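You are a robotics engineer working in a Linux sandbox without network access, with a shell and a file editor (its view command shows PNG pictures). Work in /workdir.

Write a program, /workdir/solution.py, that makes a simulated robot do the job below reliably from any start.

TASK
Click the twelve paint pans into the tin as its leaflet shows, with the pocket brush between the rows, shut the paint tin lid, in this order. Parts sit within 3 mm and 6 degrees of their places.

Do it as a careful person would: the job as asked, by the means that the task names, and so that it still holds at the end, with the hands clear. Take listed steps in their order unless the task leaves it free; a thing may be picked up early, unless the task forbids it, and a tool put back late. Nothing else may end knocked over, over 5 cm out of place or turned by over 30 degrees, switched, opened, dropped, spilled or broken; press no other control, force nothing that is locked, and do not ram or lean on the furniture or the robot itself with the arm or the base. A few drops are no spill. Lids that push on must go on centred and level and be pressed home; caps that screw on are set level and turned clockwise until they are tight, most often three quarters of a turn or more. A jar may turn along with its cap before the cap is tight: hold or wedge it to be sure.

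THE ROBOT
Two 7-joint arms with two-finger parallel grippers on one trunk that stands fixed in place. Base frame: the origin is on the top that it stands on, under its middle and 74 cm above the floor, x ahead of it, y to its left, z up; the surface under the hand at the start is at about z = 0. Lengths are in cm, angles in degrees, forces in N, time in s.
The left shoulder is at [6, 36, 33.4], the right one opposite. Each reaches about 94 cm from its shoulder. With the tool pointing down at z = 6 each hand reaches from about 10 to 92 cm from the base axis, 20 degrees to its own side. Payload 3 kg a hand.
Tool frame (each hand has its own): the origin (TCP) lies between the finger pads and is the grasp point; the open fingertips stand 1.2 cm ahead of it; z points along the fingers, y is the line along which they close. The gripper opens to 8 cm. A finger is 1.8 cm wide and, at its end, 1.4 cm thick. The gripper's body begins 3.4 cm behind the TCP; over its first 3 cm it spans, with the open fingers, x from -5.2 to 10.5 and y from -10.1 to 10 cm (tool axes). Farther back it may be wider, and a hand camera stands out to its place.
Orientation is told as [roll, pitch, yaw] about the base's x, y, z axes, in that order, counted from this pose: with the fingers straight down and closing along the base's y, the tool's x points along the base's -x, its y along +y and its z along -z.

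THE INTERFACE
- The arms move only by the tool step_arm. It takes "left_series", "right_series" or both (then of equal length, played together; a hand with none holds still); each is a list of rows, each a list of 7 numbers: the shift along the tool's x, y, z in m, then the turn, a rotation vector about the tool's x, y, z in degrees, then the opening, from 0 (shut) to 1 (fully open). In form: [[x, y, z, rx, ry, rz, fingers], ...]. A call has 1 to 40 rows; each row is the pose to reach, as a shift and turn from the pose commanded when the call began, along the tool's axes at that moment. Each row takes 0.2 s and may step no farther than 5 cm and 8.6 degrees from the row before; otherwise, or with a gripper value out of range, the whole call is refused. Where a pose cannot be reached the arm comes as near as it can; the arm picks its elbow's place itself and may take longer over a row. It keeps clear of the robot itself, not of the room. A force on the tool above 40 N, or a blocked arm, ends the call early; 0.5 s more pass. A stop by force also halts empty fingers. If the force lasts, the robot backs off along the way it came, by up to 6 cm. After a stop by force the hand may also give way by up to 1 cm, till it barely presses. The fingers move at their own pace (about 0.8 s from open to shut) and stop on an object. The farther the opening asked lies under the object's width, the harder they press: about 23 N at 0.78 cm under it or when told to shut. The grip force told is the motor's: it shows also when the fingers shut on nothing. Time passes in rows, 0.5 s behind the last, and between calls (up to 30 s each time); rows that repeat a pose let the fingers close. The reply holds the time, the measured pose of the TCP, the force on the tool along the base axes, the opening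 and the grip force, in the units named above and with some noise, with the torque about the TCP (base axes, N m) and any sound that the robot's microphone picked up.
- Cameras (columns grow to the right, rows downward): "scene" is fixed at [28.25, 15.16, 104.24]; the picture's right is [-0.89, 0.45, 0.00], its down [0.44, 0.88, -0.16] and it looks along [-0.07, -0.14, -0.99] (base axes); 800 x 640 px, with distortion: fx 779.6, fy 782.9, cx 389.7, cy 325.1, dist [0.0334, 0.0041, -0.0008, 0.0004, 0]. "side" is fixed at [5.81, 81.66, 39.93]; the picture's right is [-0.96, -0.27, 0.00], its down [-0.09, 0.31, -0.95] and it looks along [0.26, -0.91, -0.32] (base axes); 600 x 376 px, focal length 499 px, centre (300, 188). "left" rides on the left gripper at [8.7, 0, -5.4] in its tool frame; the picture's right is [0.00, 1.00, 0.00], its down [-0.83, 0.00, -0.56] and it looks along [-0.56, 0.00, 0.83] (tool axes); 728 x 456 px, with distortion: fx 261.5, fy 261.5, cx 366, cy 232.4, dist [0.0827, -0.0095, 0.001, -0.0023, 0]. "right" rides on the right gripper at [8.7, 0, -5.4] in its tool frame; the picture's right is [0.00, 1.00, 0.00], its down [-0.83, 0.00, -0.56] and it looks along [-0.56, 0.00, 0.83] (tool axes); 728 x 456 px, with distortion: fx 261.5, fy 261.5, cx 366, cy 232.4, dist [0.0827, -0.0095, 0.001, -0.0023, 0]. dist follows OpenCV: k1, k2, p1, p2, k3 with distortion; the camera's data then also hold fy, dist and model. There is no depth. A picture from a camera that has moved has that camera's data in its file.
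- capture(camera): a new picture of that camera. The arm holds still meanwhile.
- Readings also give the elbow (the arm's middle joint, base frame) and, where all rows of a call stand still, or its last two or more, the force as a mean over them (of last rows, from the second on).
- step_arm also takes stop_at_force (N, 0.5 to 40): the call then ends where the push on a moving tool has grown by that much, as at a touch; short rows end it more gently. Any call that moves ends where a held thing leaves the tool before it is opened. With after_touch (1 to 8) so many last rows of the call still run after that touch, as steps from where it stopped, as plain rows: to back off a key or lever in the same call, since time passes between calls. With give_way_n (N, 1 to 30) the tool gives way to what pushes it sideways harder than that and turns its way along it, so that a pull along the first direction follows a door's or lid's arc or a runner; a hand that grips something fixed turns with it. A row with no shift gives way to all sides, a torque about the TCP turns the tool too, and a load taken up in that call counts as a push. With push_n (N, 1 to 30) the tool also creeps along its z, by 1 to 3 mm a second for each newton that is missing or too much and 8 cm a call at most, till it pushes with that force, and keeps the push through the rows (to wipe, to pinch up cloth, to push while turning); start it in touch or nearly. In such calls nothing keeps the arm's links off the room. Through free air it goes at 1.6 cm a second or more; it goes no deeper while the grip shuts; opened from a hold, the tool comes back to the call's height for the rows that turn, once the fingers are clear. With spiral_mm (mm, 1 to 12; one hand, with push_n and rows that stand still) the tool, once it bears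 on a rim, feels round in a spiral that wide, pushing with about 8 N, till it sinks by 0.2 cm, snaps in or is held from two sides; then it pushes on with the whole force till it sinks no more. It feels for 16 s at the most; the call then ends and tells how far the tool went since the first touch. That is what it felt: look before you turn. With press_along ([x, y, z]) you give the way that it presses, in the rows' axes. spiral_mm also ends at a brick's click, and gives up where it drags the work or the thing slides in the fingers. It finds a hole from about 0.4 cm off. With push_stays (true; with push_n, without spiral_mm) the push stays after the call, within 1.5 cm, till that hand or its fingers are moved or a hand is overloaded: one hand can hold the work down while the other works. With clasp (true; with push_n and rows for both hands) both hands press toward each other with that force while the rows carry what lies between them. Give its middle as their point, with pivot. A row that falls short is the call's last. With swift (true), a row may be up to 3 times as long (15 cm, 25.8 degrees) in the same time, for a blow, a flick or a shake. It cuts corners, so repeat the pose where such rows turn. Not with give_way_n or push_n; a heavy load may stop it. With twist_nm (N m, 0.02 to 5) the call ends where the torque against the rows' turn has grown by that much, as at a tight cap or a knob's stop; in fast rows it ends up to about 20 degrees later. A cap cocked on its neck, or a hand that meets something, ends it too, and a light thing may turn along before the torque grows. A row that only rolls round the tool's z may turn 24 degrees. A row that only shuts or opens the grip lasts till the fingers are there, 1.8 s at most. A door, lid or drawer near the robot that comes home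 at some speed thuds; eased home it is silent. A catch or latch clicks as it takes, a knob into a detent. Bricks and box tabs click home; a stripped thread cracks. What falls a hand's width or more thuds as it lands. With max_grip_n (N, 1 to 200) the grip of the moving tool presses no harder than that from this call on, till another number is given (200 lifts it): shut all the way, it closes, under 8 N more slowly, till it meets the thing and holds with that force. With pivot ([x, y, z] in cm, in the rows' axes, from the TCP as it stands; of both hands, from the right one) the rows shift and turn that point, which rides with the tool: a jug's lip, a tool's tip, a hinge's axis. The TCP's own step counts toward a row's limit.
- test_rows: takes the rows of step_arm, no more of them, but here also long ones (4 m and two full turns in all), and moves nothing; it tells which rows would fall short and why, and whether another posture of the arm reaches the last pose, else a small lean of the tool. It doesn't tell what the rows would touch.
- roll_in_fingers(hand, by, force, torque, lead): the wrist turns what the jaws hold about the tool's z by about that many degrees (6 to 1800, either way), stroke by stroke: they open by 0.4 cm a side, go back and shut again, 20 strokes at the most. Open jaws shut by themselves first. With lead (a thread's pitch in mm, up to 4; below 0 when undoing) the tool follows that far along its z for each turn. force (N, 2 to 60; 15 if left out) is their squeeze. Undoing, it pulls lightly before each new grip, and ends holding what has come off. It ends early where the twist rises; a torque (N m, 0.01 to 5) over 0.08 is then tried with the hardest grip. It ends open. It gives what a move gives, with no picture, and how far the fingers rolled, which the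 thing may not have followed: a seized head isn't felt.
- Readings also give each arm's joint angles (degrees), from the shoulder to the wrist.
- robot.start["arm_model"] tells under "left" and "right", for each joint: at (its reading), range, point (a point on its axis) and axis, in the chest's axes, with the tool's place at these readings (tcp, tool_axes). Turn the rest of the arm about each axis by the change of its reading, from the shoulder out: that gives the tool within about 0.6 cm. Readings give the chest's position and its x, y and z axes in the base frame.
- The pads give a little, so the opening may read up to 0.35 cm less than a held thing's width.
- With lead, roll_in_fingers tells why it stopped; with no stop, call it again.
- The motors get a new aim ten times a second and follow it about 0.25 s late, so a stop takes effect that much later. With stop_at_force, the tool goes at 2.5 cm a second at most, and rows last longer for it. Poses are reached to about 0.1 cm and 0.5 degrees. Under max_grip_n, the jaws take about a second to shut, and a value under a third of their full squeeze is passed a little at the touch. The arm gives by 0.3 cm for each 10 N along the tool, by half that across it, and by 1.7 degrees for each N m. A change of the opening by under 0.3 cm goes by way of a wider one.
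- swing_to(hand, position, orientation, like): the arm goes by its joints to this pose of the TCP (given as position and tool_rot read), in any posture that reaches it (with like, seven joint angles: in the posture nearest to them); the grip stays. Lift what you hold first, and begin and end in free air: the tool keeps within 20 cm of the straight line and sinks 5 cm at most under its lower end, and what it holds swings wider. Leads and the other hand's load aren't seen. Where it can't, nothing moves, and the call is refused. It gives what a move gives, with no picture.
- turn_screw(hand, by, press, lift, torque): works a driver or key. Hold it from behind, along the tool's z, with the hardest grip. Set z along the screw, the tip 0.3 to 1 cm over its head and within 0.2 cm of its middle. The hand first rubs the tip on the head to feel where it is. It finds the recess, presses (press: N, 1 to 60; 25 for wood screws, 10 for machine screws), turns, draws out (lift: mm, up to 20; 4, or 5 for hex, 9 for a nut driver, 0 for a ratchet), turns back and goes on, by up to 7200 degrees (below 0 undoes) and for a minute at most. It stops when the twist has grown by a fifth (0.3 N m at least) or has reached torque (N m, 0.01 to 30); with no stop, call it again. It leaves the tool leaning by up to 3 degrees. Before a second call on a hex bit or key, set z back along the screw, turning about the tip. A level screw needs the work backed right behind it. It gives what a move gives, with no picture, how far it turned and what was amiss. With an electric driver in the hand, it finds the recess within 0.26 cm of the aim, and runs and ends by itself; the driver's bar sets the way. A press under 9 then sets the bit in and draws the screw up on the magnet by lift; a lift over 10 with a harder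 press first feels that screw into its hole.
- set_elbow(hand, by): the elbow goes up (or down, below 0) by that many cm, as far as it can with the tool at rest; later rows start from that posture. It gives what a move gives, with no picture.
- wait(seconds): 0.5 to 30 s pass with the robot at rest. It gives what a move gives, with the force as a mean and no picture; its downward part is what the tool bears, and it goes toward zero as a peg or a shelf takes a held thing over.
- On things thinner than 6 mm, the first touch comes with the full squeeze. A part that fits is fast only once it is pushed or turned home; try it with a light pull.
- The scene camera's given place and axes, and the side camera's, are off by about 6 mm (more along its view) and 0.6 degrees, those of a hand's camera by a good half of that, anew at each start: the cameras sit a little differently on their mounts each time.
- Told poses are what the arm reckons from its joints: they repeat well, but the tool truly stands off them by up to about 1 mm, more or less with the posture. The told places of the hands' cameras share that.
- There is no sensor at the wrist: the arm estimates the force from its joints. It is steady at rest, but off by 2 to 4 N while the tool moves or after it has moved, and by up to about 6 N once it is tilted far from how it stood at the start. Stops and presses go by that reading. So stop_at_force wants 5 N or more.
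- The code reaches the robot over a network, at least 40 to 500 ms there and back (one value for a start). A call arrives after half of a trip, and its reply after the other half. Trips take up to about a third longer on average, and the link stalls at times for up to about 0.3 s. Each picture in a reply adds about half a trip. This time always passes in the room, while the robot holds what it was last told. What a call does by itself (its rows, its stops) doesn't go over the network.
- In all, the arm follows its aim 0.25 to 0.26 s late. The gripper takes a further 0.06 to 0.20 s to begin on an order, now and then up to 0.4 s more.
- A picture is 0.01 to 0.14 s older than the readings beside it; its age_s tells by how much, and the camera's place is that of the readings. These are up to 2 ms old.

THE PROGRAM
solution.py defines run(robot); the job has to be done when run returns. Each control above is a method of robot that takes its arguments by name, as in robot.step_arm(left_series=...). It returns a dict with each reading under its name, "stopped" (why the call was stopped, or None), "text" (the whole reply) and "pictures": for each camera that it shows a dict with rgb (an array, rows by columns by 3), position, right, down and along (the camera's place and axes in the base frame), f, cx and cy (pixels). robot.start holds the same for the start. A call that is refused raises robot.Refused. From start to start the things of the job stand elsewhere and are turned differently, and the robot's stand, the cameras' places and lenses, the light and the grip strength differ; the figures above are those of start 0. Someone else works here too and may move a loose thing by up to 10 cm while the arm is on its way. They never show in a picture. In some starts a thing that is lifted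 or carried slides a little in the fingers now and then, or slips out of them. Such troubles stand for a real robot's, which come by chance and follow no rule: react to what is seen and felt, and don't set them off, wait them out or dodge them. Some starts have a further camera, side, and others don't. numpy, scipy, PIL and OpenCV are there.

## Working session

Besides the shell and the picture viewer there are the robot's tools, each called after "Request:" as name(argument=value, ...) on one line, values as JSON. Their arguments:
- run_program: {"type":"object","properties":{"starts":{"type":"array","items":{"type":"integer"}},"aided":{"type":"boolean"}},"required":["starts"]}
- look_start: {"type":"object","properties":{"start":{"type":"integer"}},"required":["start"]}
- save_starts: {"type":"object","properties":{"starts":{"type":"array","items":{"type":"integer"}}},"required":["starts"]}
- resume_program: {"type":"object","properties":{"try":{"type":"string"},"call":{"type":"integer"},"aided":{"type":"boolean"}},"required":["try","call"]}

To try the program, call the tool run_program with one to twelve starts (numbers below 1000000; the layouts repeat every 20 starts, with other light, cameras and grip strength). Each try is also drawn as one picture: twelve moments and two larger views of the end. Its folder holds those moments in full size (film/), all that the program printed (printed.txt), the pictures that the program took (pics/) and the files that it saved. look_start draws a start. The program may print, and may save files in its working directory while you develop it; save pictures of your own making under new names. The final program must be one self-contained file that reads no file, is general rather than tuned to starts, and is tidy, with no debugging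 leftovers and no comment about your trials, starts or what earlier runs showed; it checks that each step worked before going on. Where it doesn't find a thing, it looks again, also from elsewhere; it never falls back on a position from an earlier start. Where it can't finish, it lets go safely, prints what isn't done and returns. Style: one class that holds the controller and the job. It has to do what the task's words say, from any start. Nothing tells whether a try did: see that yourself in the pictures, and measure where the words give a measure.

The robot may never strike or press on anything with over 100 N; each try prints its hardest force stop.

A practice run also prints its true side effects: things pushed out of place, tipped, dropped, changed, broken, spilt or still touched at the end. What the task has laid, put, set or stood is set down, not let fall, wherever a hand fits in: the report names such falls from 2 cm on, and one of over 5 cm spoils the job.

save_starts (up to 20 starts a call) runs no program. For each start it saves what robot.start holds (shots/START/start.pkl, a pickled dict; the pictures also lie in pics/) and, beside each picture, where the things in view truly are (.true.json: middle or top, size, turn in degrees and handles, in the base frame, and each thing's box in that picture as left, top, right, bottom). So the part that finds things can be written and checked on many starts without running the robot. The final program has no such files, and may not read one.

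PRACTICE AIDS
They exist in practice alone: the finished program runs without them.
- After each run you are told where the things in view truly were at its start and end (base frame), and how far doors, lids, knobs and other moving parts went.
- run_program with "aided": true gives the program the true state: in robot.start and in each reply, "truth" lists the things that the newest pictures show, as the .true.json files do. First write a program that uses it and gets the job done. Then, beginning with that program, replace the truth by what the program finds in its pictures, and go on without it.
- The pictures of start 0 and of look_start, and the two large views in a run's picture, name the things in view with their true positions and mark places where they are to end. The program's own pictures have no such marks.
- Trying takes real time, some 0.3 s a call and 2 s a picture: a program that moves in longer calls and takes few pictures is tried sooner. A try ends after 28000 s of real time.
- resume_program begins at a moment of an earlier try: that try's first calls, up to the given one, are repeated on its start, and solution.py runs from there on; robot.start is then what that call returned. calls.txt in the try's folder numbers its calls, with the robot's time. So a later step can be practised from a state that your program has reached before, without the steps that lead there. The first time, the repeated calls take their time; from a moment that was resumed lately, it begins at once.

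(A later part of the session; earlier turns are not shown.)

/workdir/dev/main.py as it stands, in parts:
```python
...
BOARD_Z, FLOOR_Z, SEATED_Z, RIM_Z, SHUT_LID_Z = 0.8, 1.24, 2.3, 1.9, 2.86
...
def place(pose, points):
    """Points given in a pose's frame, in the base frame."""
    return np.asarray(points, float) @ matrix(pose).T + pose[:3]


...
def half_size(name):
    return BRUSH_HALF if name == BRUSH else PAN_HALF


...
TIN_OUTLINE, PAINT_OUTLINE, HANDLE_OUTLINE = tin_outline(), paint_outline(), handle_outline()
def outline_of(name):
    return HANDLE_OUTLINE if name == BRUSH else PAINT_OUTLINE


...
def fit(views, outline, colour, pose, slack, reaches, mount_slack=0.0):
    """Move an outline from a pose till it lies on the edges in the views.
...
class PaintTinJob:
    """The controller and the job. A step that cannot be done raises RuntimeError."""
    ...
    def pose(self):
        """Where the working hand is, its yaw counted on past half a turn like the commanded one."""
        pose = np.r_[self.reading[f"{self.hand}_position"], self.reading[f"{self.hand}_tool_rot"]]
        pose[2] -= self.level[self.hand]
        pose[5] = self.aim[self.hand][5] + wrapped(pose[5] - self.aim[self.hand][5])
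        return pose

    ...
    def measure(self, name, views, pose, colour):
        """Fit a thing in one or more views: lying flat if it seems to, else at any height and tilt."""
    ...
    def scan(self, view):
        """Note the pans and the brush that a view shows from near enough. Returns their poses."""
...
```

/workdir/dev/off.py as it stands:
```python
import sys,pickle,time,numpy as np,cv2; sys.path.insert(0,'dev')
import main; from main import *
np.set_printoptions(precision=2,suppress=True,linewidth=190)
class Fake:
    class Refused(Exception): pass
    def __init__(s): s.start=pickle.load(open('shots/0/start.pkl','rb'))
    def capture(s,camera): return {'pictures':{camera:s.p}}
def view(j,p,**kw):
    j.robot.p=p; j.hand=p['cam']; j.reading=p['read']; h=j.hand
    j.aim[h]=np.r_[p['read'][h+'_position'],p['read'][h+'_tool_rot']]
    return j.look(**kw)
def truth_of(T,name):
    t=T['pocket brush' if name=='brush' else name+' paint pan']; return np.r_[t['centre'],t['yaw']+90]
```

Request:
run_program(starts=[2,11,13,16], aided=true)

```text
start 2: the program ran to its end; ended at 1177 s after 801 calls; force stops 0; side effects: none; picture: runs/016_start2/film.png
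truly, at the start (base frame, cm): pocket brush middle [42.0, -25.1, 1.3], turned -22.0 degrees; yellow paint pan middle [34.8, -16.7, 1.4], turned -179.0 degrees; orange paint pan middle [25.0, 16.0, 1.4], turned -92.0 degrees; red paint pan middle [25.2, -27.8, 1.4], turned 88.0 degrees; pink paint pan middle [33.0, 22.0, 1.4], turned -83.0 degrees; purple paint pan middle [25.7, 8.2, 1.4], turned -154.0 degrees; blue paint pan middle [33.0, -23.0, 1.4], turned -88.0 degrees; teal paint pan middle [33.0, 16.0, 1.4], turned -89.0 degrees; green paint pan middle [25.0, -17.0, 1.4], turned -97.0 degrees; beige paint pan middle [33.0, 10.0, 1.4], turned -95.0 degrees; brown paint pan middle [33.0, -29.0, 1.4], turned -82.0 degrees; grey paint pan middle [25.0, -23.0, 1.4], turned -91.0 degrees; black paint pan middle [25.7, 20.8, 1.4], turned -56.0 degrees; paint tin lid middle [40.3, -3.5, 6.3], turned to 125.0 degrees (shut 0.0, open 125.0); paint tin leaflet middle [62.5, -1.1, 13.3], turned -93.0 degrees
truly, at the end (base frame, cm): pocket brush middle [42.0, -25.1, 1.3], turned -22.0 degrees; yellow paint pan middle [33.3, 2.0, 1.8], turned 90.0 degrees; orange paint pan middle [33.3, -0.2, 1.8], turned -90.0 degrees; red paint pan middle [33.3, -2.4, 1.8], turned 90.0 degrees; pink paint pan middle [33.3, -4.6, 1.8], turned -90.0 degrees; purple paint pan middle [33.3, -6.8, 1.8], turned -90.0 degrees; blue paint pan middle [33.3, -9.1, 1.8], turned -90.0 degrees; teal paint pan middle [27.7, 2.0, 1.8], turned -90.0 degrees; green paint pan middle [27.7, -0.2, 1.8], turned -90.0 degrees; beige paint pan middle [27.7, -2.4, 1.8], turned -91.0 degrees; brown paint pan middle [27.7, -4.6, 1.8], turned -90.0 degrees; grey paint pan middle [27.7, -6.8, 1.8], turned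 -89.0 degrees; black paint pan middle [27.7, -9.1, 1.8], turned -90.0 degrees; paint tin lid middle [40.3, -3.5, 6.3], turned to 125.0 degrees (shut 0.0, open 125.0)
truly, parts that move: paint tin lid turns from 0 (shut) to 125 (open) degrees: 125 at the start, 125 to 125 on the way, 125 at the end
2   5.1    0.2  -22.  ] 2.21
#445 take failed brush [ 42.09 -24.99   5.73   5.2    0.   -21.7 ] 2.21
#456 take failed brush [ 42.06 -25.12   5.77   5.    -0.2  -21.  ] 2.14
#467 take failed brush [ 41.96 -25.09   5.63   4.9   -0.1  -22.1 ] 2.21
#478 take failed brush [ 42.   -25.05   5.73   5.2   -0.1  -21.3 ] 2.21
#489 take failed brush [ 42.15 -25.01   5.63   4.9    0.2  -22.1 ] 2.18
#500 take failed brush [ 42.09 -25.06   5.76   5.2   -0.2  -21.7 ] 2.21
#511 take failed brush [ 42.1  -25.08   5.76   4.8    0.1  -21.7 ] 2.21
#522 take failed brush [ 42.03 -25.09   5.73   5.3    0.   -21.1 ] 2.21
#533 take failed brush [ 41.95 -25.14   5.75   4.8   -0.1  -21.8 ] 2.21
#544 take failed brush [ 41.96 -25.08   5.71   5.    -0.1  -21.7 ] 2.18
#555 take failed brush [ 41.98 -25.09   5.7    5.2    0.   -21.6 ] 2.21
#566 take failed brush [ 41.97 -25.11   5.77   4.7   -0.1  -22.  ] 2.18
#577 take failed brush [ 41.96 -25.06   5.68   5.1    0.1  -21.2 ] 2.18
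#588 take failed brush [ 41.99 -24.99   5.66   5.    -0.1  -22.1 ] 2.18
#599 take failed brush [ 42.03 -25.05   5.69   5.2    0.   -21.2 ] 2.21
#610 take failed brush [ 41.96 -25.12   5.66   5.    -0.1  -21.6 ] 2.21
#621 take failed brush [ 42.   -25.03   5.66   5.1    0.2  -21.6 ] 2.18
#632 take failed brush [ 42.03 -25.08   5.7    5.3   -0.1  -21.6 ] 2.21
#643 take failed brush [ 42.08 -25.13   5.7    4.9    0.2  -22.  ] 2.21
#654 take failed brush [ 42.01 -25.1    5.64   5.1   -0.2  -21.8 ] 2.18
#665 take failed brush [ 42.02 -25.06   5.71   5.1    0.   -22.1 ] 2.18
#676 take failed brush [ 42.   -25.07   5.65   5.1   -0.3  -21.7 ] 2.21
#687 take failed brush [ 41.88 -25.     5.63   4.9    0.2  -21.9 ] 2.14
#698 take failed brush [ 42.05 -25.1    5.66   5.1   -0.2  -21.4 ] 2.18
#709 take failed brush [ 41.98 -25.09   5.74   5.1    0.1  -22.2 ] 2.21
#720 take failed brush [ 42.01 -25.1    5.76   5.1    0.   -21.7 ] 2.14
#731 take failed brush [ 42.03 -24.98   5.68   5.     0.1  -21.8 ] 2.21
#742 take failed brush [ 42.03 -25.05   5.79   5.    -0.2  -21.5 ] 2.21
#753 take failed brush [ 41.94 -25.1    5.74   5.    -0.2  -21.6 ] 2.21
#764 take failed brush [ 42.03 -25.16   5.81   5.1    0.2  -21.3 ] 2.21
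#775 take failed brush [ 41.99 -25.04   5.74   5.    -0.4  -22.  ] 2.21
#786 take failed brush [ 42.02 -25.01   5.65   4.9    0.2  -21.6 ] 2.14
#797 take failed brush [ 42.01 -25.06   5.71   4.9   -0.1  -20.9 ] 2.18
Stopped: too many tries went wrong
Not in place: brush
The lid is not shut.
calls 801 t 1176.4

start 11: the program ran to its end; ended at 915 s after 617 calls; force stops 0; side effects: none; picture: runs/016_start11/film.png
truly, at the start (base frame, cm): pocket brush middle [40.5, -23.5, 1.3], turned -90.0 degrees; yellow paint pan middle [33.0, -17.0, 1.4], turned -94.0 degrees; orange paint pan middle [25.0, 16.0, 1.4], turned -92.0 degrees; red paint pan middle [25.0, -29.0, 1.4], turned -85.0 degrees; pink paint pan middle [33.0, 22.0, 1.4], turned -83.0 degrees; purple paint pan middle [25.0, 10.0, 1.4], turned -98.0 degrees; blue paint pan middle [33.0, -23.0, 1.4], turned -88.0 degrees; teal paint pan middle [33.0, 16.0, 1.4], turned -89.0 degrees; green paint pan middle [25.4, -15.8, 1.4], turned -17.0 degrees; beige paint pan middle [31.5, 8.6, 1.4], turned -39.0 degrees; brown paint pan middle [32.8, -27.1, 1.4], turned 47.0 degrees; grey paint pan middle [25.0, -23.0, 1.4], turned -91.0 degrees; black paint pan middle [25.0, 22.0, 1.4], turned -86.0 degrees; paint tin lid middle [40.3, -3.5, 6.3], turned to 125.0 degrees (shut 0.0, open 125.0); paint tin leaflet middle [63.0, -10.8, 13.3], turned -90.0 degrees; paint tin drawing board middle [35.0, -3.5, 0.7], turned -90.0 degrees
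truly, at the end (base frame, cm): pocket brush middle [30.7, -3.4, 1.7], turned -90.0 degrees; yellow paint pan middle [33.5, 2.0, 1.8], turned -90.0 degrees; orange paint pan middle [33.5, -0.2, 1.8], turned -90.0 degrees; red paint pan middle [33.5, -2.4, 1.8], turned 91.0 degrees; pink paint pan middle [33.5, -4.6, 1.8], turned -90.0 degrees; purple paint pan middle [33.5, -6.8, 1.8], turned -90.0 degrees; blue paint pan middle [33.5, -9.1, 1.8], turned -90.0 degrees; teal paint pan middle [27.9, 2.0, 1.8], turned -90.0 degrees; green paint pan middle [27.9, -0.2, 1.8], turned 90.0 degrees; beige paint pan middle [27.9, -2.4, 1.8], turned -90.0 degrees; brown paint pan middle [27.9, -4.6, 1.8], turned 90.0 degrees; grey paint pan middle [27.9, -6.8, 1.8], turned -90.0 degrees; black paint pan middle [27.9, -9.1, 1.8], turned -90.0 degrees; paint tin lid middle [30.6, -3.5, 2.6], turned to -0.0 degrees (shut 0.0, open 125.0)
truly, parts that move: paint tin lid turns from 0 (shut) to 125 (open) degrees: 125 at the start, -0 to 125 on the way, -0 at the end
 #228 r [33.43, -0.23, 3.55] stopped in row 8 (right hand): the force on the tool changed by as much as was asked; the commanded pose now lies on the row's line, as far along as the tool got
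 #247 r [27.58, -9.18, 3.54] stopped in row 8 (right hand): the force on the tool changed by as much as was asked; the commanded pose now lies on the row's line, as far along as the tool got
 #266 r [33.33, -4.71, 3.52] stopped in row 8 (right hand): the force on the tool changed by as much as was asked; the commanded pose now lies on the row's line, as far along as the tool got
#268 plan beige right shift cost 2.0 [ 31.5   8.6   2.4   0.    0.  -38.8] -> [ 27.5  10.5   2.4   0.    0.  -30. ] ways 2 z 4.5
#301 inspect True ['brush']
#311 take failed brush [ 40.43 -23.69   5.79  -4.9    0.    89.9 ] 2.2
#324 take failed brush [ 40.42 -23.68   5.79  -4.9    0.    90.  ] 2.2
#337 take failed brush [ 40.46 -23.64   5.82  -5.    -0.2   90.3 ] 2.2
#350 take failed brush [ 40.38 -23.67   5.82  -4.9   -0.2   90.1 ] 2.2
#363 take failed brush [ 40.46 -23.67   5.83  -5.    -0.2   90.2 ] 2.2
#376 take failed brush [ 40.48 -23.7    5.79  -4.8   -0.1   90.1 ] 2.2
#389 take failed brush [ 40.39 -23.67   5.79  -5.1    0.    90.3 ] 2.2
#402 take failed brush [ 40.45 -23.67   5.76  -4.9    0.    90.3 ] 2.2
#415 take failed brush [ 40.44 -23.67   5.8   -4.9   -0.1   90.1 ] 2.2
#428 take failed brush [ 40.47 -23.64   5.75  -5.    -0.1   90.3 ] 2.2
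#441 take failed brush [ 40.52 -23.62   5.85  -4.9    0.    90.3 ] 2.2
#454 take failed brush [ 40.5  -23.68   5.9   -4.9   -0.1   90.2 ] 2.2
#467 take failed brush [ 40.54 -23.54   5.77  -4.9   -0.1   90.3 ] 2.2
#480 take failed brush [ 40.55 -23.68   5.83  -4.9   -0.2   90.2 ] 2.2
#493 take failed brush [ 40.54 -23.63   5.84  -4.9   -0.2   90.2 ] 2.2
#506 take failed brush [ 40.51 -23.67   5.87  -5.1    0.    90.6 ] 2.2
#519 take failed brush [ 40.54 -23.69   5.83  -4.8   -0.2   90.2 ] 2.2
#532 take failed brush [ 40.52 -23.57   5.87  -4.9   -0.1   90.5 ] 2.2
#545 take failed brush [ 40.51 -23.58   5.86  -5.2   -0.1   90.3 ] 2.2
#558 take failed brush [ 40.6  -23.62   5.77  -4.8    0.    90.3 ] 2.2
#571 take failed brush [ 40.6  -23.58   5.77  -4.7   -0.1   90.  ] 2.2
#589 put brush r -- seen-exp [-0.02 -0.25  0.03] ag 0.69 ('true-exp', array([ 0.01, -0.04, -0.  ]), 'yaw 0 tilt 2')
#596 nudge brush 1 OK [ 30.7  -3.4   1.7 -90.    0. ]
#599 inspect True []
 #608 l [28.19, -3.58, 4.72] heard: click
The tin is filled and shut.
calls 617 t 915.4

start 13: the program ran to its end; ended at 527 s after 350 calls; force stops 0; side effects: none; picture: runs/016_start13/film.png
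truly, at the start (base frame, cm): pocket brush middle [35.5, -23.5, 1.3], turned -90.0 degrees; yellow paint pan middle [28.5, -17.9, 1.4], turned 40.0 degrees; orange paint pan middle [20.5, 17.5, 1.4], turned 4.0 degrees; red paint pan middle [20.0, -29.0, 1.4], turned -85.0 degrees; pink paint pan middle [28.0, 22.0, 1.4], turned -83.0 degrees; purple paint pan middle [21.5, 11.1, 1.4], turned 139.0 degrees; blue paint pan middle [28.0, -23.0, 1.4], turned -88.0 degrees; teal paint pan middle [28.0, 16.0, 1.4], turned -89.0 degrees; green paint pan middle [20.0, -17.0, 1.4], turned -97.0 degrees; beige paint pan middle [28.0, 10.0, 1.4], turned -95.0 degrees; brown paint pan middle [28.0, -29.0, 1.4], turned -82.0 degrees; grey paint pan middle [20.0, -23.0, 1.4], turned -91.0 degrees; black paint pan middle [20.0, 22.0, 1.4], turned -86.0 degrees; paint tin lid middle [35.3, -3.5, 6.3], turned to 125.0 degrees (shut 0.0, open 125.0); paint tin leaflet middle [57.2, -5.1, 13.3], turned -88.0 degrees; paint tin drawing board middle [30.0, -3.5, 0.7], turned -90.0 degrees
truly, at the end (base frame, cm): pocket brush middle [25.6, -3.5, 1.7], turned -90.0 degrees; yellow paint pan middle [28.4, 2.0, 1.8], turned 90.0 degrees; orange paint pan middle [28.4, -0.2, 1.8], turned -90.0 degrees; red paint pan middle [28.4, -2.4, 1.8], turned -90.0 degrees; pink paint pan middle [28.4, -4.6, 1.8], turned -90.0 degrees; purple paint pan middle [28.4, -6.8, 1.8], turned 90.0 degrees; blue paint pan middle [28.4, -9.1, 1.8], turned -89.0 degrees; teal paint pan middle [22.8, 2.0, 1.8], turned -90.0 degrees; green paint pan middle [22.8, -0.2, 1.8], turned -90.0 degrees; beige paint pan middle [22.8, -2.4, 1.8], turned -90.0 degrees; brown paint pan middle [22.8, -4.6, 1.8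], turned -90.0 degrees; grey paint pan middle [22.8, -6.8, 1.8], turned -90.0 degrees; black paint pan middle [22.8, -9.1, 1.8], turned -90.0 degrees; paint tin lid middle [25.5, -3.5, 2.6], turned to -0.0 degrees (shut 0.0, open 125.0); door lever middle [72.2, 71.1, 28.1], turned to -0.0 degrees (shut 0.0, open 40.0)
truly, parts that move: paint tin lid turns from 0 (shut) to 125 (open) degrees: 125 at the start, -0 to 125 on the way, -0 at the end; door lever turns from 0 (shut) to 40 (open) degrees: -0 at the start, -0 to -0 on the way, -0 at the end
.31, 3.59] stopped in row 8 (left hand): the force on the tool changed by as much as was asked; the commanded pose now lies on the row's line, as far along as the tool got
 #131 l [22.77, -4.7, 3.57] stopped in row 8 (left hand): the force on the tool changed by as much as was asked; the commanded pose now lies on the row's line, as far along as the tool got
 #148 l [22.71, -6.85, 3.59] stopped in row 8 (left hand): the force on the tool changed by as much as was asked; the commanded pose now lies on the row's line, as far along as the tool got
#149 put grey l OK seen-exp [-0.18 -0.01  0.11] ag 0.39 ('true-exp', array([ 0.12,  0.05, -0.15]), 'yaw -0 tilt 0')
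 #187 r [28.34, -4.61, 3.54] stopped in row 8 (right hand): the force on the tool changed by as much as was asked; the commanded pose now lies on the row's line, as far along as the tool got
 #205 r [28.46, -6.83, 3.52] stopped in row 8 (right hand): the force on the tool changed by as much as was asked; the commanded pose now lies on the row's line, as far along as the tool got
#206 put purple r OK seen-exp [-0.24  0.01  0.28] ag 0.70 ('true-exp', array([-0.03,  0.06, -0.21]), 'yaw 0 tilt 0')
 #223 r [28.17, -0.2, 3.49] stopped in row 8 (right hand): the force on the tool changed by as much as was asked; the commanded pose now lies on the row's line, as far along as the tool got
 #240 r [22.7, -9.19, 3.52] stopped in row 8 (right hand): the force on the tool changed by as much as was asked; the commanded pose now lies on the row's line, as far along as the tool got
#242 plan yellow right shift cost 2.1 [ 28.4 -18.    2.6   0.   20.   39.8] -> [ 25.5 -21.6   2.6   0.   20.   30.1] ways 2 z 4.8
 #273 l [28.15, 2.05, 3.57] stopped in row 8 (left hand): the force on the tool changed by as much as was asked; the commanded pose now lies on the row's line, as far along as the tool got
#275 plan red left shift cost 1.6 [  19.9  -29.     2.6    0.   -15.  -175.4] -> [  22.4  -25.6    2.6    0.   -15.  -180. ] ways 2 z 4.7
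 #306 l [28.27, -2.39, 3.58] stopped in row 8 (left hand): the force on the tool changed by as much as was asked; the commanded pose now lies on the row's line, as far along as the tool got
#310 inspect True ['brush']
#325 put brush l -- seen-exp [-0.04 -0.1  -0.39] ag 0.72 ('true-exp', array([-0.03,  0.08,  0.04]), 'yaw -0 tilt 7')
#332 nudge brush 1 OK [ 25.5  -3.5   1.7 -90.    0. ]
#335 inspect True []
 #341 l [23.06, -3.5, 4.75] heard: click
The tin is filled and shut.
calls 350 t 527.0

start 16: the program ran to its end; ended at 1069 s after 652 calls; force stops 1, the hardest at 40 N; side effects: none; picture: runs/016_start16/film.png
truly, at the start (base frame, cm): pocket brush middle [40.5, -33.5, 1.3], turned -90.0 degrees; yellow paint pan middle [33.0, -27.0, 1.4], turned -94.0 degrees; orange paint pan middle [25.0, 6.0, 1.4], turned -92.0 degrees; red paint pan middle [26.8, -39.9, 1.4], turned -152.0 degrees; pink paint pan middle [32.6, 10.4, 1.4], turned 152.0 degrees; purple paint pan middle [25.0, 0.0, 1.4], turned -98.0 degrees; blue paint pan middle [33.0, -33.0, 1.4], turned -88.0 degrees; teal paint pan middle [33.0, 6.0, 1.4], turned -89.0 degrees; green paint pan middle [25.0, -27.0, 1.4], turned -97.0 degrees; beige paint pan middle [33.0, 0.0, 1.4], turned -95.0 degrees; brown paint pan middle [33.0, -39.0, 1.4], turned -82.0 degrees; grey paint pan middle [25.0, -33.0, 1.4], turned -91.0 degrees; black paint pan middle [25.0, 12.0, 1.4], turned -86.0 degrees; paint tin lid middle [40.3, -13.5, 6.3], turned to 125.0 degrees (shut 0.0, open 125.0); paint tin leaflet middle [62.8, -6.8, 13.3], turned -90.0 degrees; paint tin drawing board middle [35.0, -13.5, 0.7], turned -90.0 degrees
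truly, at the end (base frame, cm): pocket brush middle [30.7, -13.5, 1.7], turned -90.0 degrees; yellow paint pan middle [33.4, -8.0, 1.8], turned -89.0 degrees; orange paint pan middle [33.4, -10.2, 1.8], turned -90.0 degrees; red paint pan middle [33.4, -12.4, 1.8], turned -89.0 degrees; pink paint pan middle [33.4, -14.6, 1.8], turned 90.0 degrees; purple paint pan middle [33.4, -16.8, 1.8], turned -90.0 degrees; blue paint pan middle [33.4, -19.1, 1.8], turned -90.0 degrees; teal paint pan middle [27.8, -8.0, 1.8], turned -90.0 degrees; green paint pan middle [27.8, -10.2, 1.8], turned -90.0 degrees; beige paint pan middle [27.8, -12.4, 1.8], turned -90.0 degrees; brown paint pan middle [27.8, -14.6, 1.8], turned -90.0 degrees; grey paint pan middle [27.8, -16.9, 1.8], turned -90.0 degrees; black paint pan middle [27.8, -19.1, 1.8], turned -90.0 degrees; paint tin lid middle [30.6, -13.5, 2.6], turned to -0.0 degrees (shut 0.0, open 125.0); door lever middle [77.2, 61.2, 28.1], turned to -0.0 degrees (shut 0.0, open 40.0)
truly, parts that move: paint tin lid turns from 0 (shut) to 125 (open) degrees: 125 at the start, -0 to 125 on the way, -0 at the end; door lever turns from 0 (shut) to 40 (open) degrees: -0 at the start, -0 to -0 on the way, -0 at the end
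  33.   27.8] -> [ 33.7 -35.5   2.7   0.   33.   30.1] ways 2 z 4.8
#338 plan red left final cost 4.3 [ 33.7 -35.6   2.7   0.    0.  -59.8] -> [ 33.5 -12.4   3.6   0.    0.    0.1] ways 3 z 4.9
 #340 l [34.16, -31.83, 14.47] left hand out of reach, approached as far as the arm can: row 4 (row 4: the arm would meet the other arm; short by 3.7 cm and 3.0 degrees)
#344 home_in failed red [ 33.7  -35.58   1.32   0.     0.   -59.8 ] [ 33.7  -35.58   1.32   0.     0.   -59.8 ] [  33.6  -35.6    1.4 -149.     0. ]
 #363 l [33.67, -12.5, 3.57] stopped in row 8 (left hand): the force on the tool changed by as much as was asked; the commanded pose now lies on the row's line, as far along as the tool got
#367 inspect True ['brush']
#381 take failed brush [ 40.57 -33.79   5.69  -5.2    0.    89.8 ] 2.19
 #392 r [40.6, -33.74, 3.07] stopped in row 2 (right hand): the force on the tool passed its limit at 40 N (the readings are from after the stop); the commanded pose is now the measured one
#394 take failed brush [ 40.6  -33.79   5.99  -4.9    0.    89.9 ] 2.19
#407 take failed brush [ 40.53 -33.7    5.76  -5.     0.    89.8 ] 2.19
#420 take failed brush [ 40.56 -33.78   5.73  -5.     0.1   90.  ] 2.19
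#433 take failed brush [ 40.48 -33.72   5.81  -5.1    0.1   89.6 ] 2.19
#446 take failed brush [ 40.55 -33.69   5.82  -5.1    0.1   90.  ] 2.19
#459 take failed brush [ 40.64 -33.74   5.8   -5.1    0.1   89.6 ] 2.19
#472 take failed brush [ 40.54 -33.78   5.85  -5.2   -0.2   89.8 ] 2.19
#485 take failed brush [ 40.49 -33.71   5.76  -5.2    0.    90.  ] 2.19
#498 take failed brush [ 40.5  -33.71   5.78  -5.1   -0.1   90.  ] 2.19
#511 take failed brush [ 40.57 -33.71   5.84  -5.1   -0.1   90.  ] 2.19
#524 take failed brush [ 40.58 -33.73   5.75  -5.     0.    90.3 ] 2.19
#537 take failed brush [ 40.58 -33.69   5.78  -5.2    0.1   90.  ] 2.19
#550 take failed brush [ 40.66 -33.71   5.87  -5.1    0.    90.1 ] 2.19
#563 take failed brush [ 40.52 -33.7    5.83  -5.2    0.1   90.  ] 2.19
#576 take failed brush [ 40.65 -33.71   5.85  -5.1    0.1   89.9 ] 2.19
#589 take failed brush [ 40.52 -33.75   5.85  -5.1    0.1   90.1 ] 2.19
#602 take failed brush [ 40.49 -33.69   5.89  -5.3    0.1   90.2 ] 2.19
#623 put brush r -- seen-exp [-0.01 -0.17 -0.23] ag 0.84 ('true-exp', array([-0.06,  0.  ,  0.06]), 'yaw -0 tilt 10')
#630 nudge brush 1 OK [ 30.6 -13.5   1.7 -90.    0. ]
#633 inspect True []
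 #643 l [28.14, -13.31, 4.68] heard: click
The tin is filled and shut.
calls 652 t 1068.9
```

```bash
cd /workdir && grep -n "#39[0-4]\|#38" runs/016_start16/printed.txt | cut -c1-220; cat > dev/t7.py <<'E'
from off import *
S=pickle.load(open('runs/016_start16/shots.pkl','rb'))
S=[p for p in S if 367<p['n']<420]
for p in S: p['rgb']=cv2.imdecode(p['rgb'],1)
vs=[]
for p in S:
    j=PaintTinJob(Fake()); j.__dict__.update(pickle.loads(p['state']))
    v=view(j,p); vs.append(v)
    r=j.scan(v)
    print(p['n'],p['by'],j.pose(),r.get('brush'),[(t['centre'],t['tilt']) for t in p['truth'] if 'brush' in t['name']])
    if len(vs)%2==0:
        m=j.measure('brush',vs[-2:],j.things['brush'],j.colours['brush']); print('   ',m.pose,m.agreeing)
        l=fit(vs[-2:],HANDLE_OUTLINE,j.colours['brush'],j.things['brush'],[.6,.6,.6,0,5,10],(6,3,2)); print('   loose',l.pose,l.agreeing)
cv2.imwrite('/tmp/a.png',np.vstack([p['rgb'][...,::-1] for p in S[:2]]))
E
python dev/t7.py
```

```text
26:#381 take failed brush [ 40.57 -33.79   5.69  -5.2    0.    89.8 ] 2.19
27: #392 r [40.6, -33.74, 3.07] stopped in row 2 (right hand): the force on the tool passed its limit at 40 N (the readings are from after the stop); the commanded pose is now the measured one
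28:#394 take failed brush [ 40.6  -33.79   5.99  -4.9    0.    89.9 ] 2.19
374 ['home_in'] [ 40.65 -33.48  13.98  -5.2    0.    90.3 ] [ 40.59 -33.45   1.3    0.     0.    89.52] [([40.5, -33.5, 1.3], 0)]
376 ['home_in'] [ 40.63 -33.55   6.39  -5.1    0.    90.3 ] [ 40.57 -33.45   1.3    0.     0.    89.82] [([40.5, -33.5, 1.3], 0)]
    [ 40.56 -33.68   1.7    0.    -3.21  89.81] 0.8125
   loose [ 40.56 -33.68   1.7    0.    -3.21  89.81] 0.8125
384 ['search'] [ 36.69 -13.64  14.94   0.1   20.     0.1 ] [ 40.64 -33.59   1.3    0.     0.    89.71] [([40.6, -33.5, 1.3], 7)]
387 ['home_in'] [ 40.62 -33.61  14.    -5.     0.2   89.5 ] [ 40.62 -33.44   1.3    0.     0.    89.88] [([40.6, -33.5, 1.3], 7)]
    [ 40.63 -33.61   1.3    0.     0.    89.72] 0.75
   loose [ 40.62 -33.62   1.27   0.     2.2   89.57] 0.8125
389 ['home_in'] [ 40.62 -33.61   6.27  -5.     0.    89.5 ] [ 40.6  -33.45   1.3    0.     0.    89.86] [([40.6, -33.5, 1.3], 7)]
397 ['search'] [ 36.65 -13.57  14.98   0.1   20.1    0.2 ] [ 40.55 -33.59   1.3    0.     0.    89.8 ] [([40.5, -33.5, 1.3], 0)]
    [ 40.59 -33.66   1.29   0.     0.    89.78] 0.796875
   loose [ 40.6  -33.71   1.16   0.     2.31  89.67] 0.84375
400 ['home_in'] [ 40.52 -33.63  13.95  -5.1    0.    89.7 ] [ 40.55 -33.41   1.3    0.     0.    89.54] [([40.5, -33.5, 1.3], 0)]
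402 ['home_in'] [ 40.6  -33.58   6.36  -5.1    0.    89.8 ] [ 40.56 -33.43   1.3    0.     0.    89.9 ] [([40.5, -33.5, 1.3], 0)]
    [ 40.54 -33.72   1.73   0.    -1.95  89.78] 0.828125
   loose [ 40.54 -33.72   1.73   0.    -1.95  89.78] 0.828125
410 ['search'] [ 36.68 -13.58  14.96   0.    20.1    0.2 ] [ 40.62 -33.58   1.3    0.     0.    89.58] [([40.6, -33.5, 1.3], 0)]
413 ['home_in'] [ 40.63 -33.63  13.89  -4.9    0.    89.5 ] [ 40.61 -33.44   1.3    0.     0.    89.79] [([40.6, -33.5, 1.3], 0)]
    [ 40.61 -33.59   1.3    0.     0.    89.75] 0.765625
   loose [ 40.62 -33.66   1.21   0.     2.35  89.42] 0.859375
415 ['home_in'] [ 40.67 -33.63   6.34  -4.9    0.    89.5 ] [ 40.63 -33.44   1.3    0.     0.    89.88] [([40.6, -33.5, 1.3], 0)]
```

View /tmp/a.png

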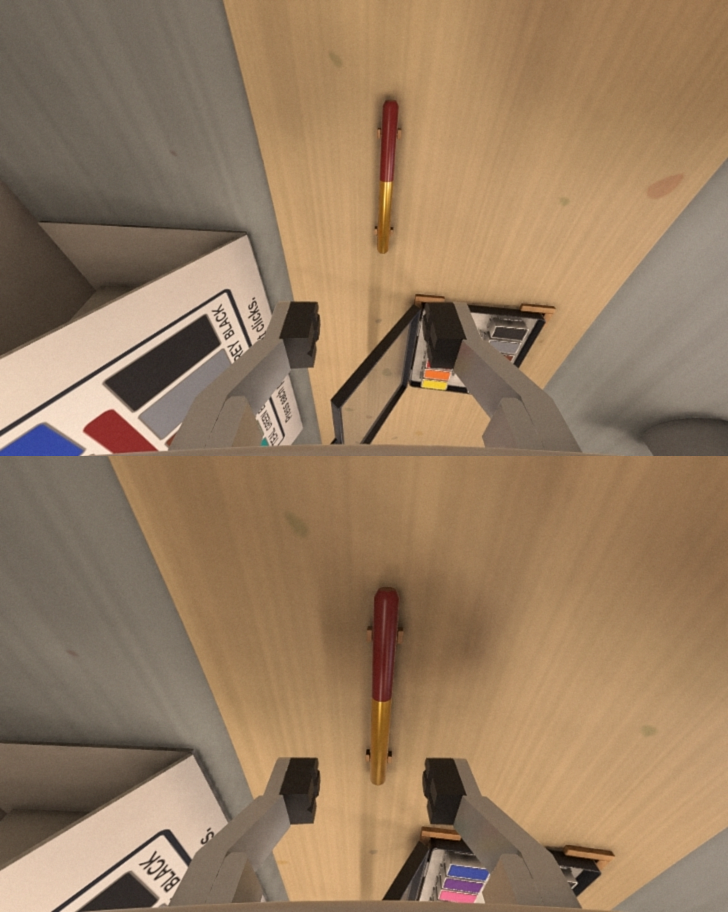

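```bash
cd /workdir && cat > dev/t8.py <<'E'
from off import *
import sys
def load(d):
    S=pickle.load(open(d+'/shots.pkl','rb'))
    for p in S: p['png']=p['rgb']
    return S
def job(p):
    p['rgb']=cv2.imdecode(p['png'],1)
    j=PaintTinJob(Fake()); j.__dict__.update(pickle.loads(p['state'])); return j
def tr(p,name):
    for t in p['truth'] or []:
        if t['name']==('pocket brush' if name=='brush' else name+' paint pan'): return t
if __name__=='__main__':
  for d in sys.argv[1:]:
    S=load(d); print(d)
    for i,p in enumerate(S):
        if p['by']!=['put_in']: continue
        j=job(p); v=view(j,p,mask_fingers=False); h=j.held; name=h.name
        tool=j.pose(); exp=np.r_[place(tool,h.seat),0,0,tool[5]+h.turn]
        # same thing's true-minus-estimate at pick
        q=S[i-1]; jq=job(q); vq=view(jq,q); q0=S[i-2]; j0=job(q0); v0=view(j0,q0)
        jq.scan(vq); m=jq.measure(name,[v0,vq],jq.things[name],jq.colours[name])
        o=outline_of(name); c=jq.colours[name]
        ags=[fit([v0,vq],o,c,np.r_[m.pose[:2],BOARD_Z+half_size(name)[2]+dz,0,0,m.pose[5]],[.6,.6,.01,0,0,10],(7,3,2)).agreeing for dz in (0,-.3,-.6)]
        l=fit([v0,vq],o,c,jq.things[name],[.6,.6,.6,0 if name=='brush' else 5,5,10],(6,3,2))
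        t=tr(p,name)
        seen=fit([v],o,j.colours[name],exp,[0.4,0.4,0.01,0,0,1],(9,4,2))
        print('%6s %s'%(name,j.hand[0]),'flat',np.array(ags),'loose %.2f z %.2f'%(l.agreeing,l.pose[2]),'| seat',h.seat[[0,2]],'true-exp',np.array(t['centre'])-exp[:3] if t else None,t and t['tilt'],'seen',(seen.pose-exp)[:2],'%.2f'%seen.agreeing)
E
python dev/t8.py runs/016_start13 runs/016_start16
```

```text
runs/016_start13
  blue l flat [1.   0.91 0.66] loose 1.00 z 1.28 | seat [ 0.02 -1.45] true-exp [0.09 0.03 0.03] 1 seen [-0.01 -0.01] 0.70
 beige l flat [0.99 0.9  0.58] loose 0.99 z 1.35 | seat [-0.07 -1.4 ] true-exp [0.13 0.04 0.03] 1 seen [-0.03  0.03] 0.27
 green l flat [0.91 0.94 0.74] loose 1.00 z 1.25 | seat [-0.07 -1.43] true-exp [0.08 0.07 0.  ] 1 seen [-0.01  0.02] 0.55
 brown l flat [1.   0.92 0.66] loose 1.00 z 1.28 | seat [-0.06 -1.3 ] true-exp [ 0.04  0.09 -0.01] 0 seen [-0.07  0.01] 0.77
  grey l flat [1.   0.82 0.66] loose 1.00 z 1.32 | seat [ 0.01 -1.46] true-exp [ 0.12  0.05 -0.15] 0 seen [-0.18 -0.01] 0.39
  teal r flat [1.   0.91 0.72] loose 1.00 z 1.30 | seat [-0.  -1.4] true-exp [0.06 0.1  0.02] 0 seen [-0.04  0.04] 0.61
  pink r flat [0.95 0.99 0.73] loose 1.00 z 1.19 | seat [-0.03 -1.41] true-exp [ 0.04  0.01 -0.03] 0 seen [0.04 0.01] 0.52
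purple r flat [1.   0.82 0.61] loose 1.00 z 1.31 | seat [ 0.06 -1.29] true-exp [-0.03  0.06 -0.21] 0 seen [-0.24  0.01] 0.70
orange r flat [1.   0.91 0.58] loose 1.00 z 1.32 | seat [ 0.06 -1.29] true-exp [0.03 0.05 0.01] 1 seen [0.01 0.  ] 0.82
 black r flat [1.   1.   0.69] loose 1.00 z 1.24 | seat [ 0.03 -1.4 ] true-exp [ 0.01  0.1  -0.04] 0 seen [-0.02  0.02] 0.82
yellow l flat [1.   0.99 0.65] loose 1.00 z 1.26 | seat [ 0.07 -1.45] true-exp [0.09 0.05 0.02] 1 seen [0.02 0.01] 0.89
   red l flat [1.   0.91 0.75] loose 1.00 z 1.28 | seat [-0.04 -1.39] true-exp [0.08 0.06 0.06] 0 seen [0.03 0.02] 0.73
 brush l flat [0.8  0.77 0.78] loose 0.89 z 1.29 | seat [ 0.03 -1.16] true-exp [-0.03  0.08  0.04] 7 seen [-0.04 -0.1 ] 0.72
runs/016_start16
orange r flat [1.   0.95 0.66] loose 1.00 z 1.26 | seat [ 0.06 -1.32] true-exp [-0.01  0.02  0.08] 1 seen [-0.04  0.04] 0.73
 beige r flat [1.   0.91 0.62] loose 1.00 z 1.37 | seat [-0.02 -1.39] true-exp [ 0.05 -0.02 -0.02] 0 seen [0.   0.04] 0.23
purple r flat [1.   0.91 0.75] loose 1.00 z 1.32 | seat [ 0.01 -1.44] true-exp [-0.06 -0.03  0.02] 0 seen [-0.05 -0.  ] 0.59
  pink r flat [1.   0.82 0.6 ] loose 1.00 z 1.42 | seat [-0.03 -1.55] true-exp [-0.03  0.03  0.05] 0 seen [-0.02  0.01] 0.59
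  teal r flat [1.   0.91 0.82] loose 1.00 z 1.31 | seat [ 0.03 -1.41] true-exp [-0.04  0.05  0.02] 0 seen [-0.08  0.01] 0.80
  blue l flat [1.   0.91 0.69] loose 1.00 z 1.31 | seat [ 0.05 -1.29] true-exp [-0.19  0.07  0.07] 0 seen [0.01 0.05] 0.77
 green l flat [1.   0.91 0.75] loose 1.00 z 1.30 | seat [ 0.01 -1.44] true-exp [-0.07  0.02 -0.01] 1 seen [-0.01 -0.  ] 0.70
 black l flat [1.   0.82 0.6 ] loose 1.00 z 1.37 | seat [ 0.   -1.34] true-exp [-0.16  0.07  0.02] 1 seen [-0.03  0.04] 0.70
yellow l flat [1.   0.76 0.57] loose 1.00 z 1.42 | seat [ 0.01 -1.41] true-exp [-0.15  0.01  0.03] 1 seen [-0.07  0.02] 0.68
 brown l flat [1.   0.93 0.73] loose 1.00 z 1.28 | seat [-0.02 -1.38] true-exp [-0.14 -0.01  0.05] 1 seen [0.   0.01] 0.84
  grey l flat [0.99 0.76 0.57] loose 0.99 z 1.42 | seat [ 0.07 -1.35] true-exp [-0.1   0.07 -0.  ] 1 seen [-0.01  0.  ] 0.57
   red l flat [1.   0.92 0.73] loose 1.00 z 1.30 | seat [-0.25 -1.49] true-exp [-0.16 -0.01 -0.04] 0 seen [-0.04  0.01] 0.93
 brush r flat [0.84 0.77 0.73] loose 0.83 z 1.64 | seat [ 0.05 -1.12] true-exp [-0.06  0.    0.06] 10 seen [-0.01 -0.17] 0.84
```

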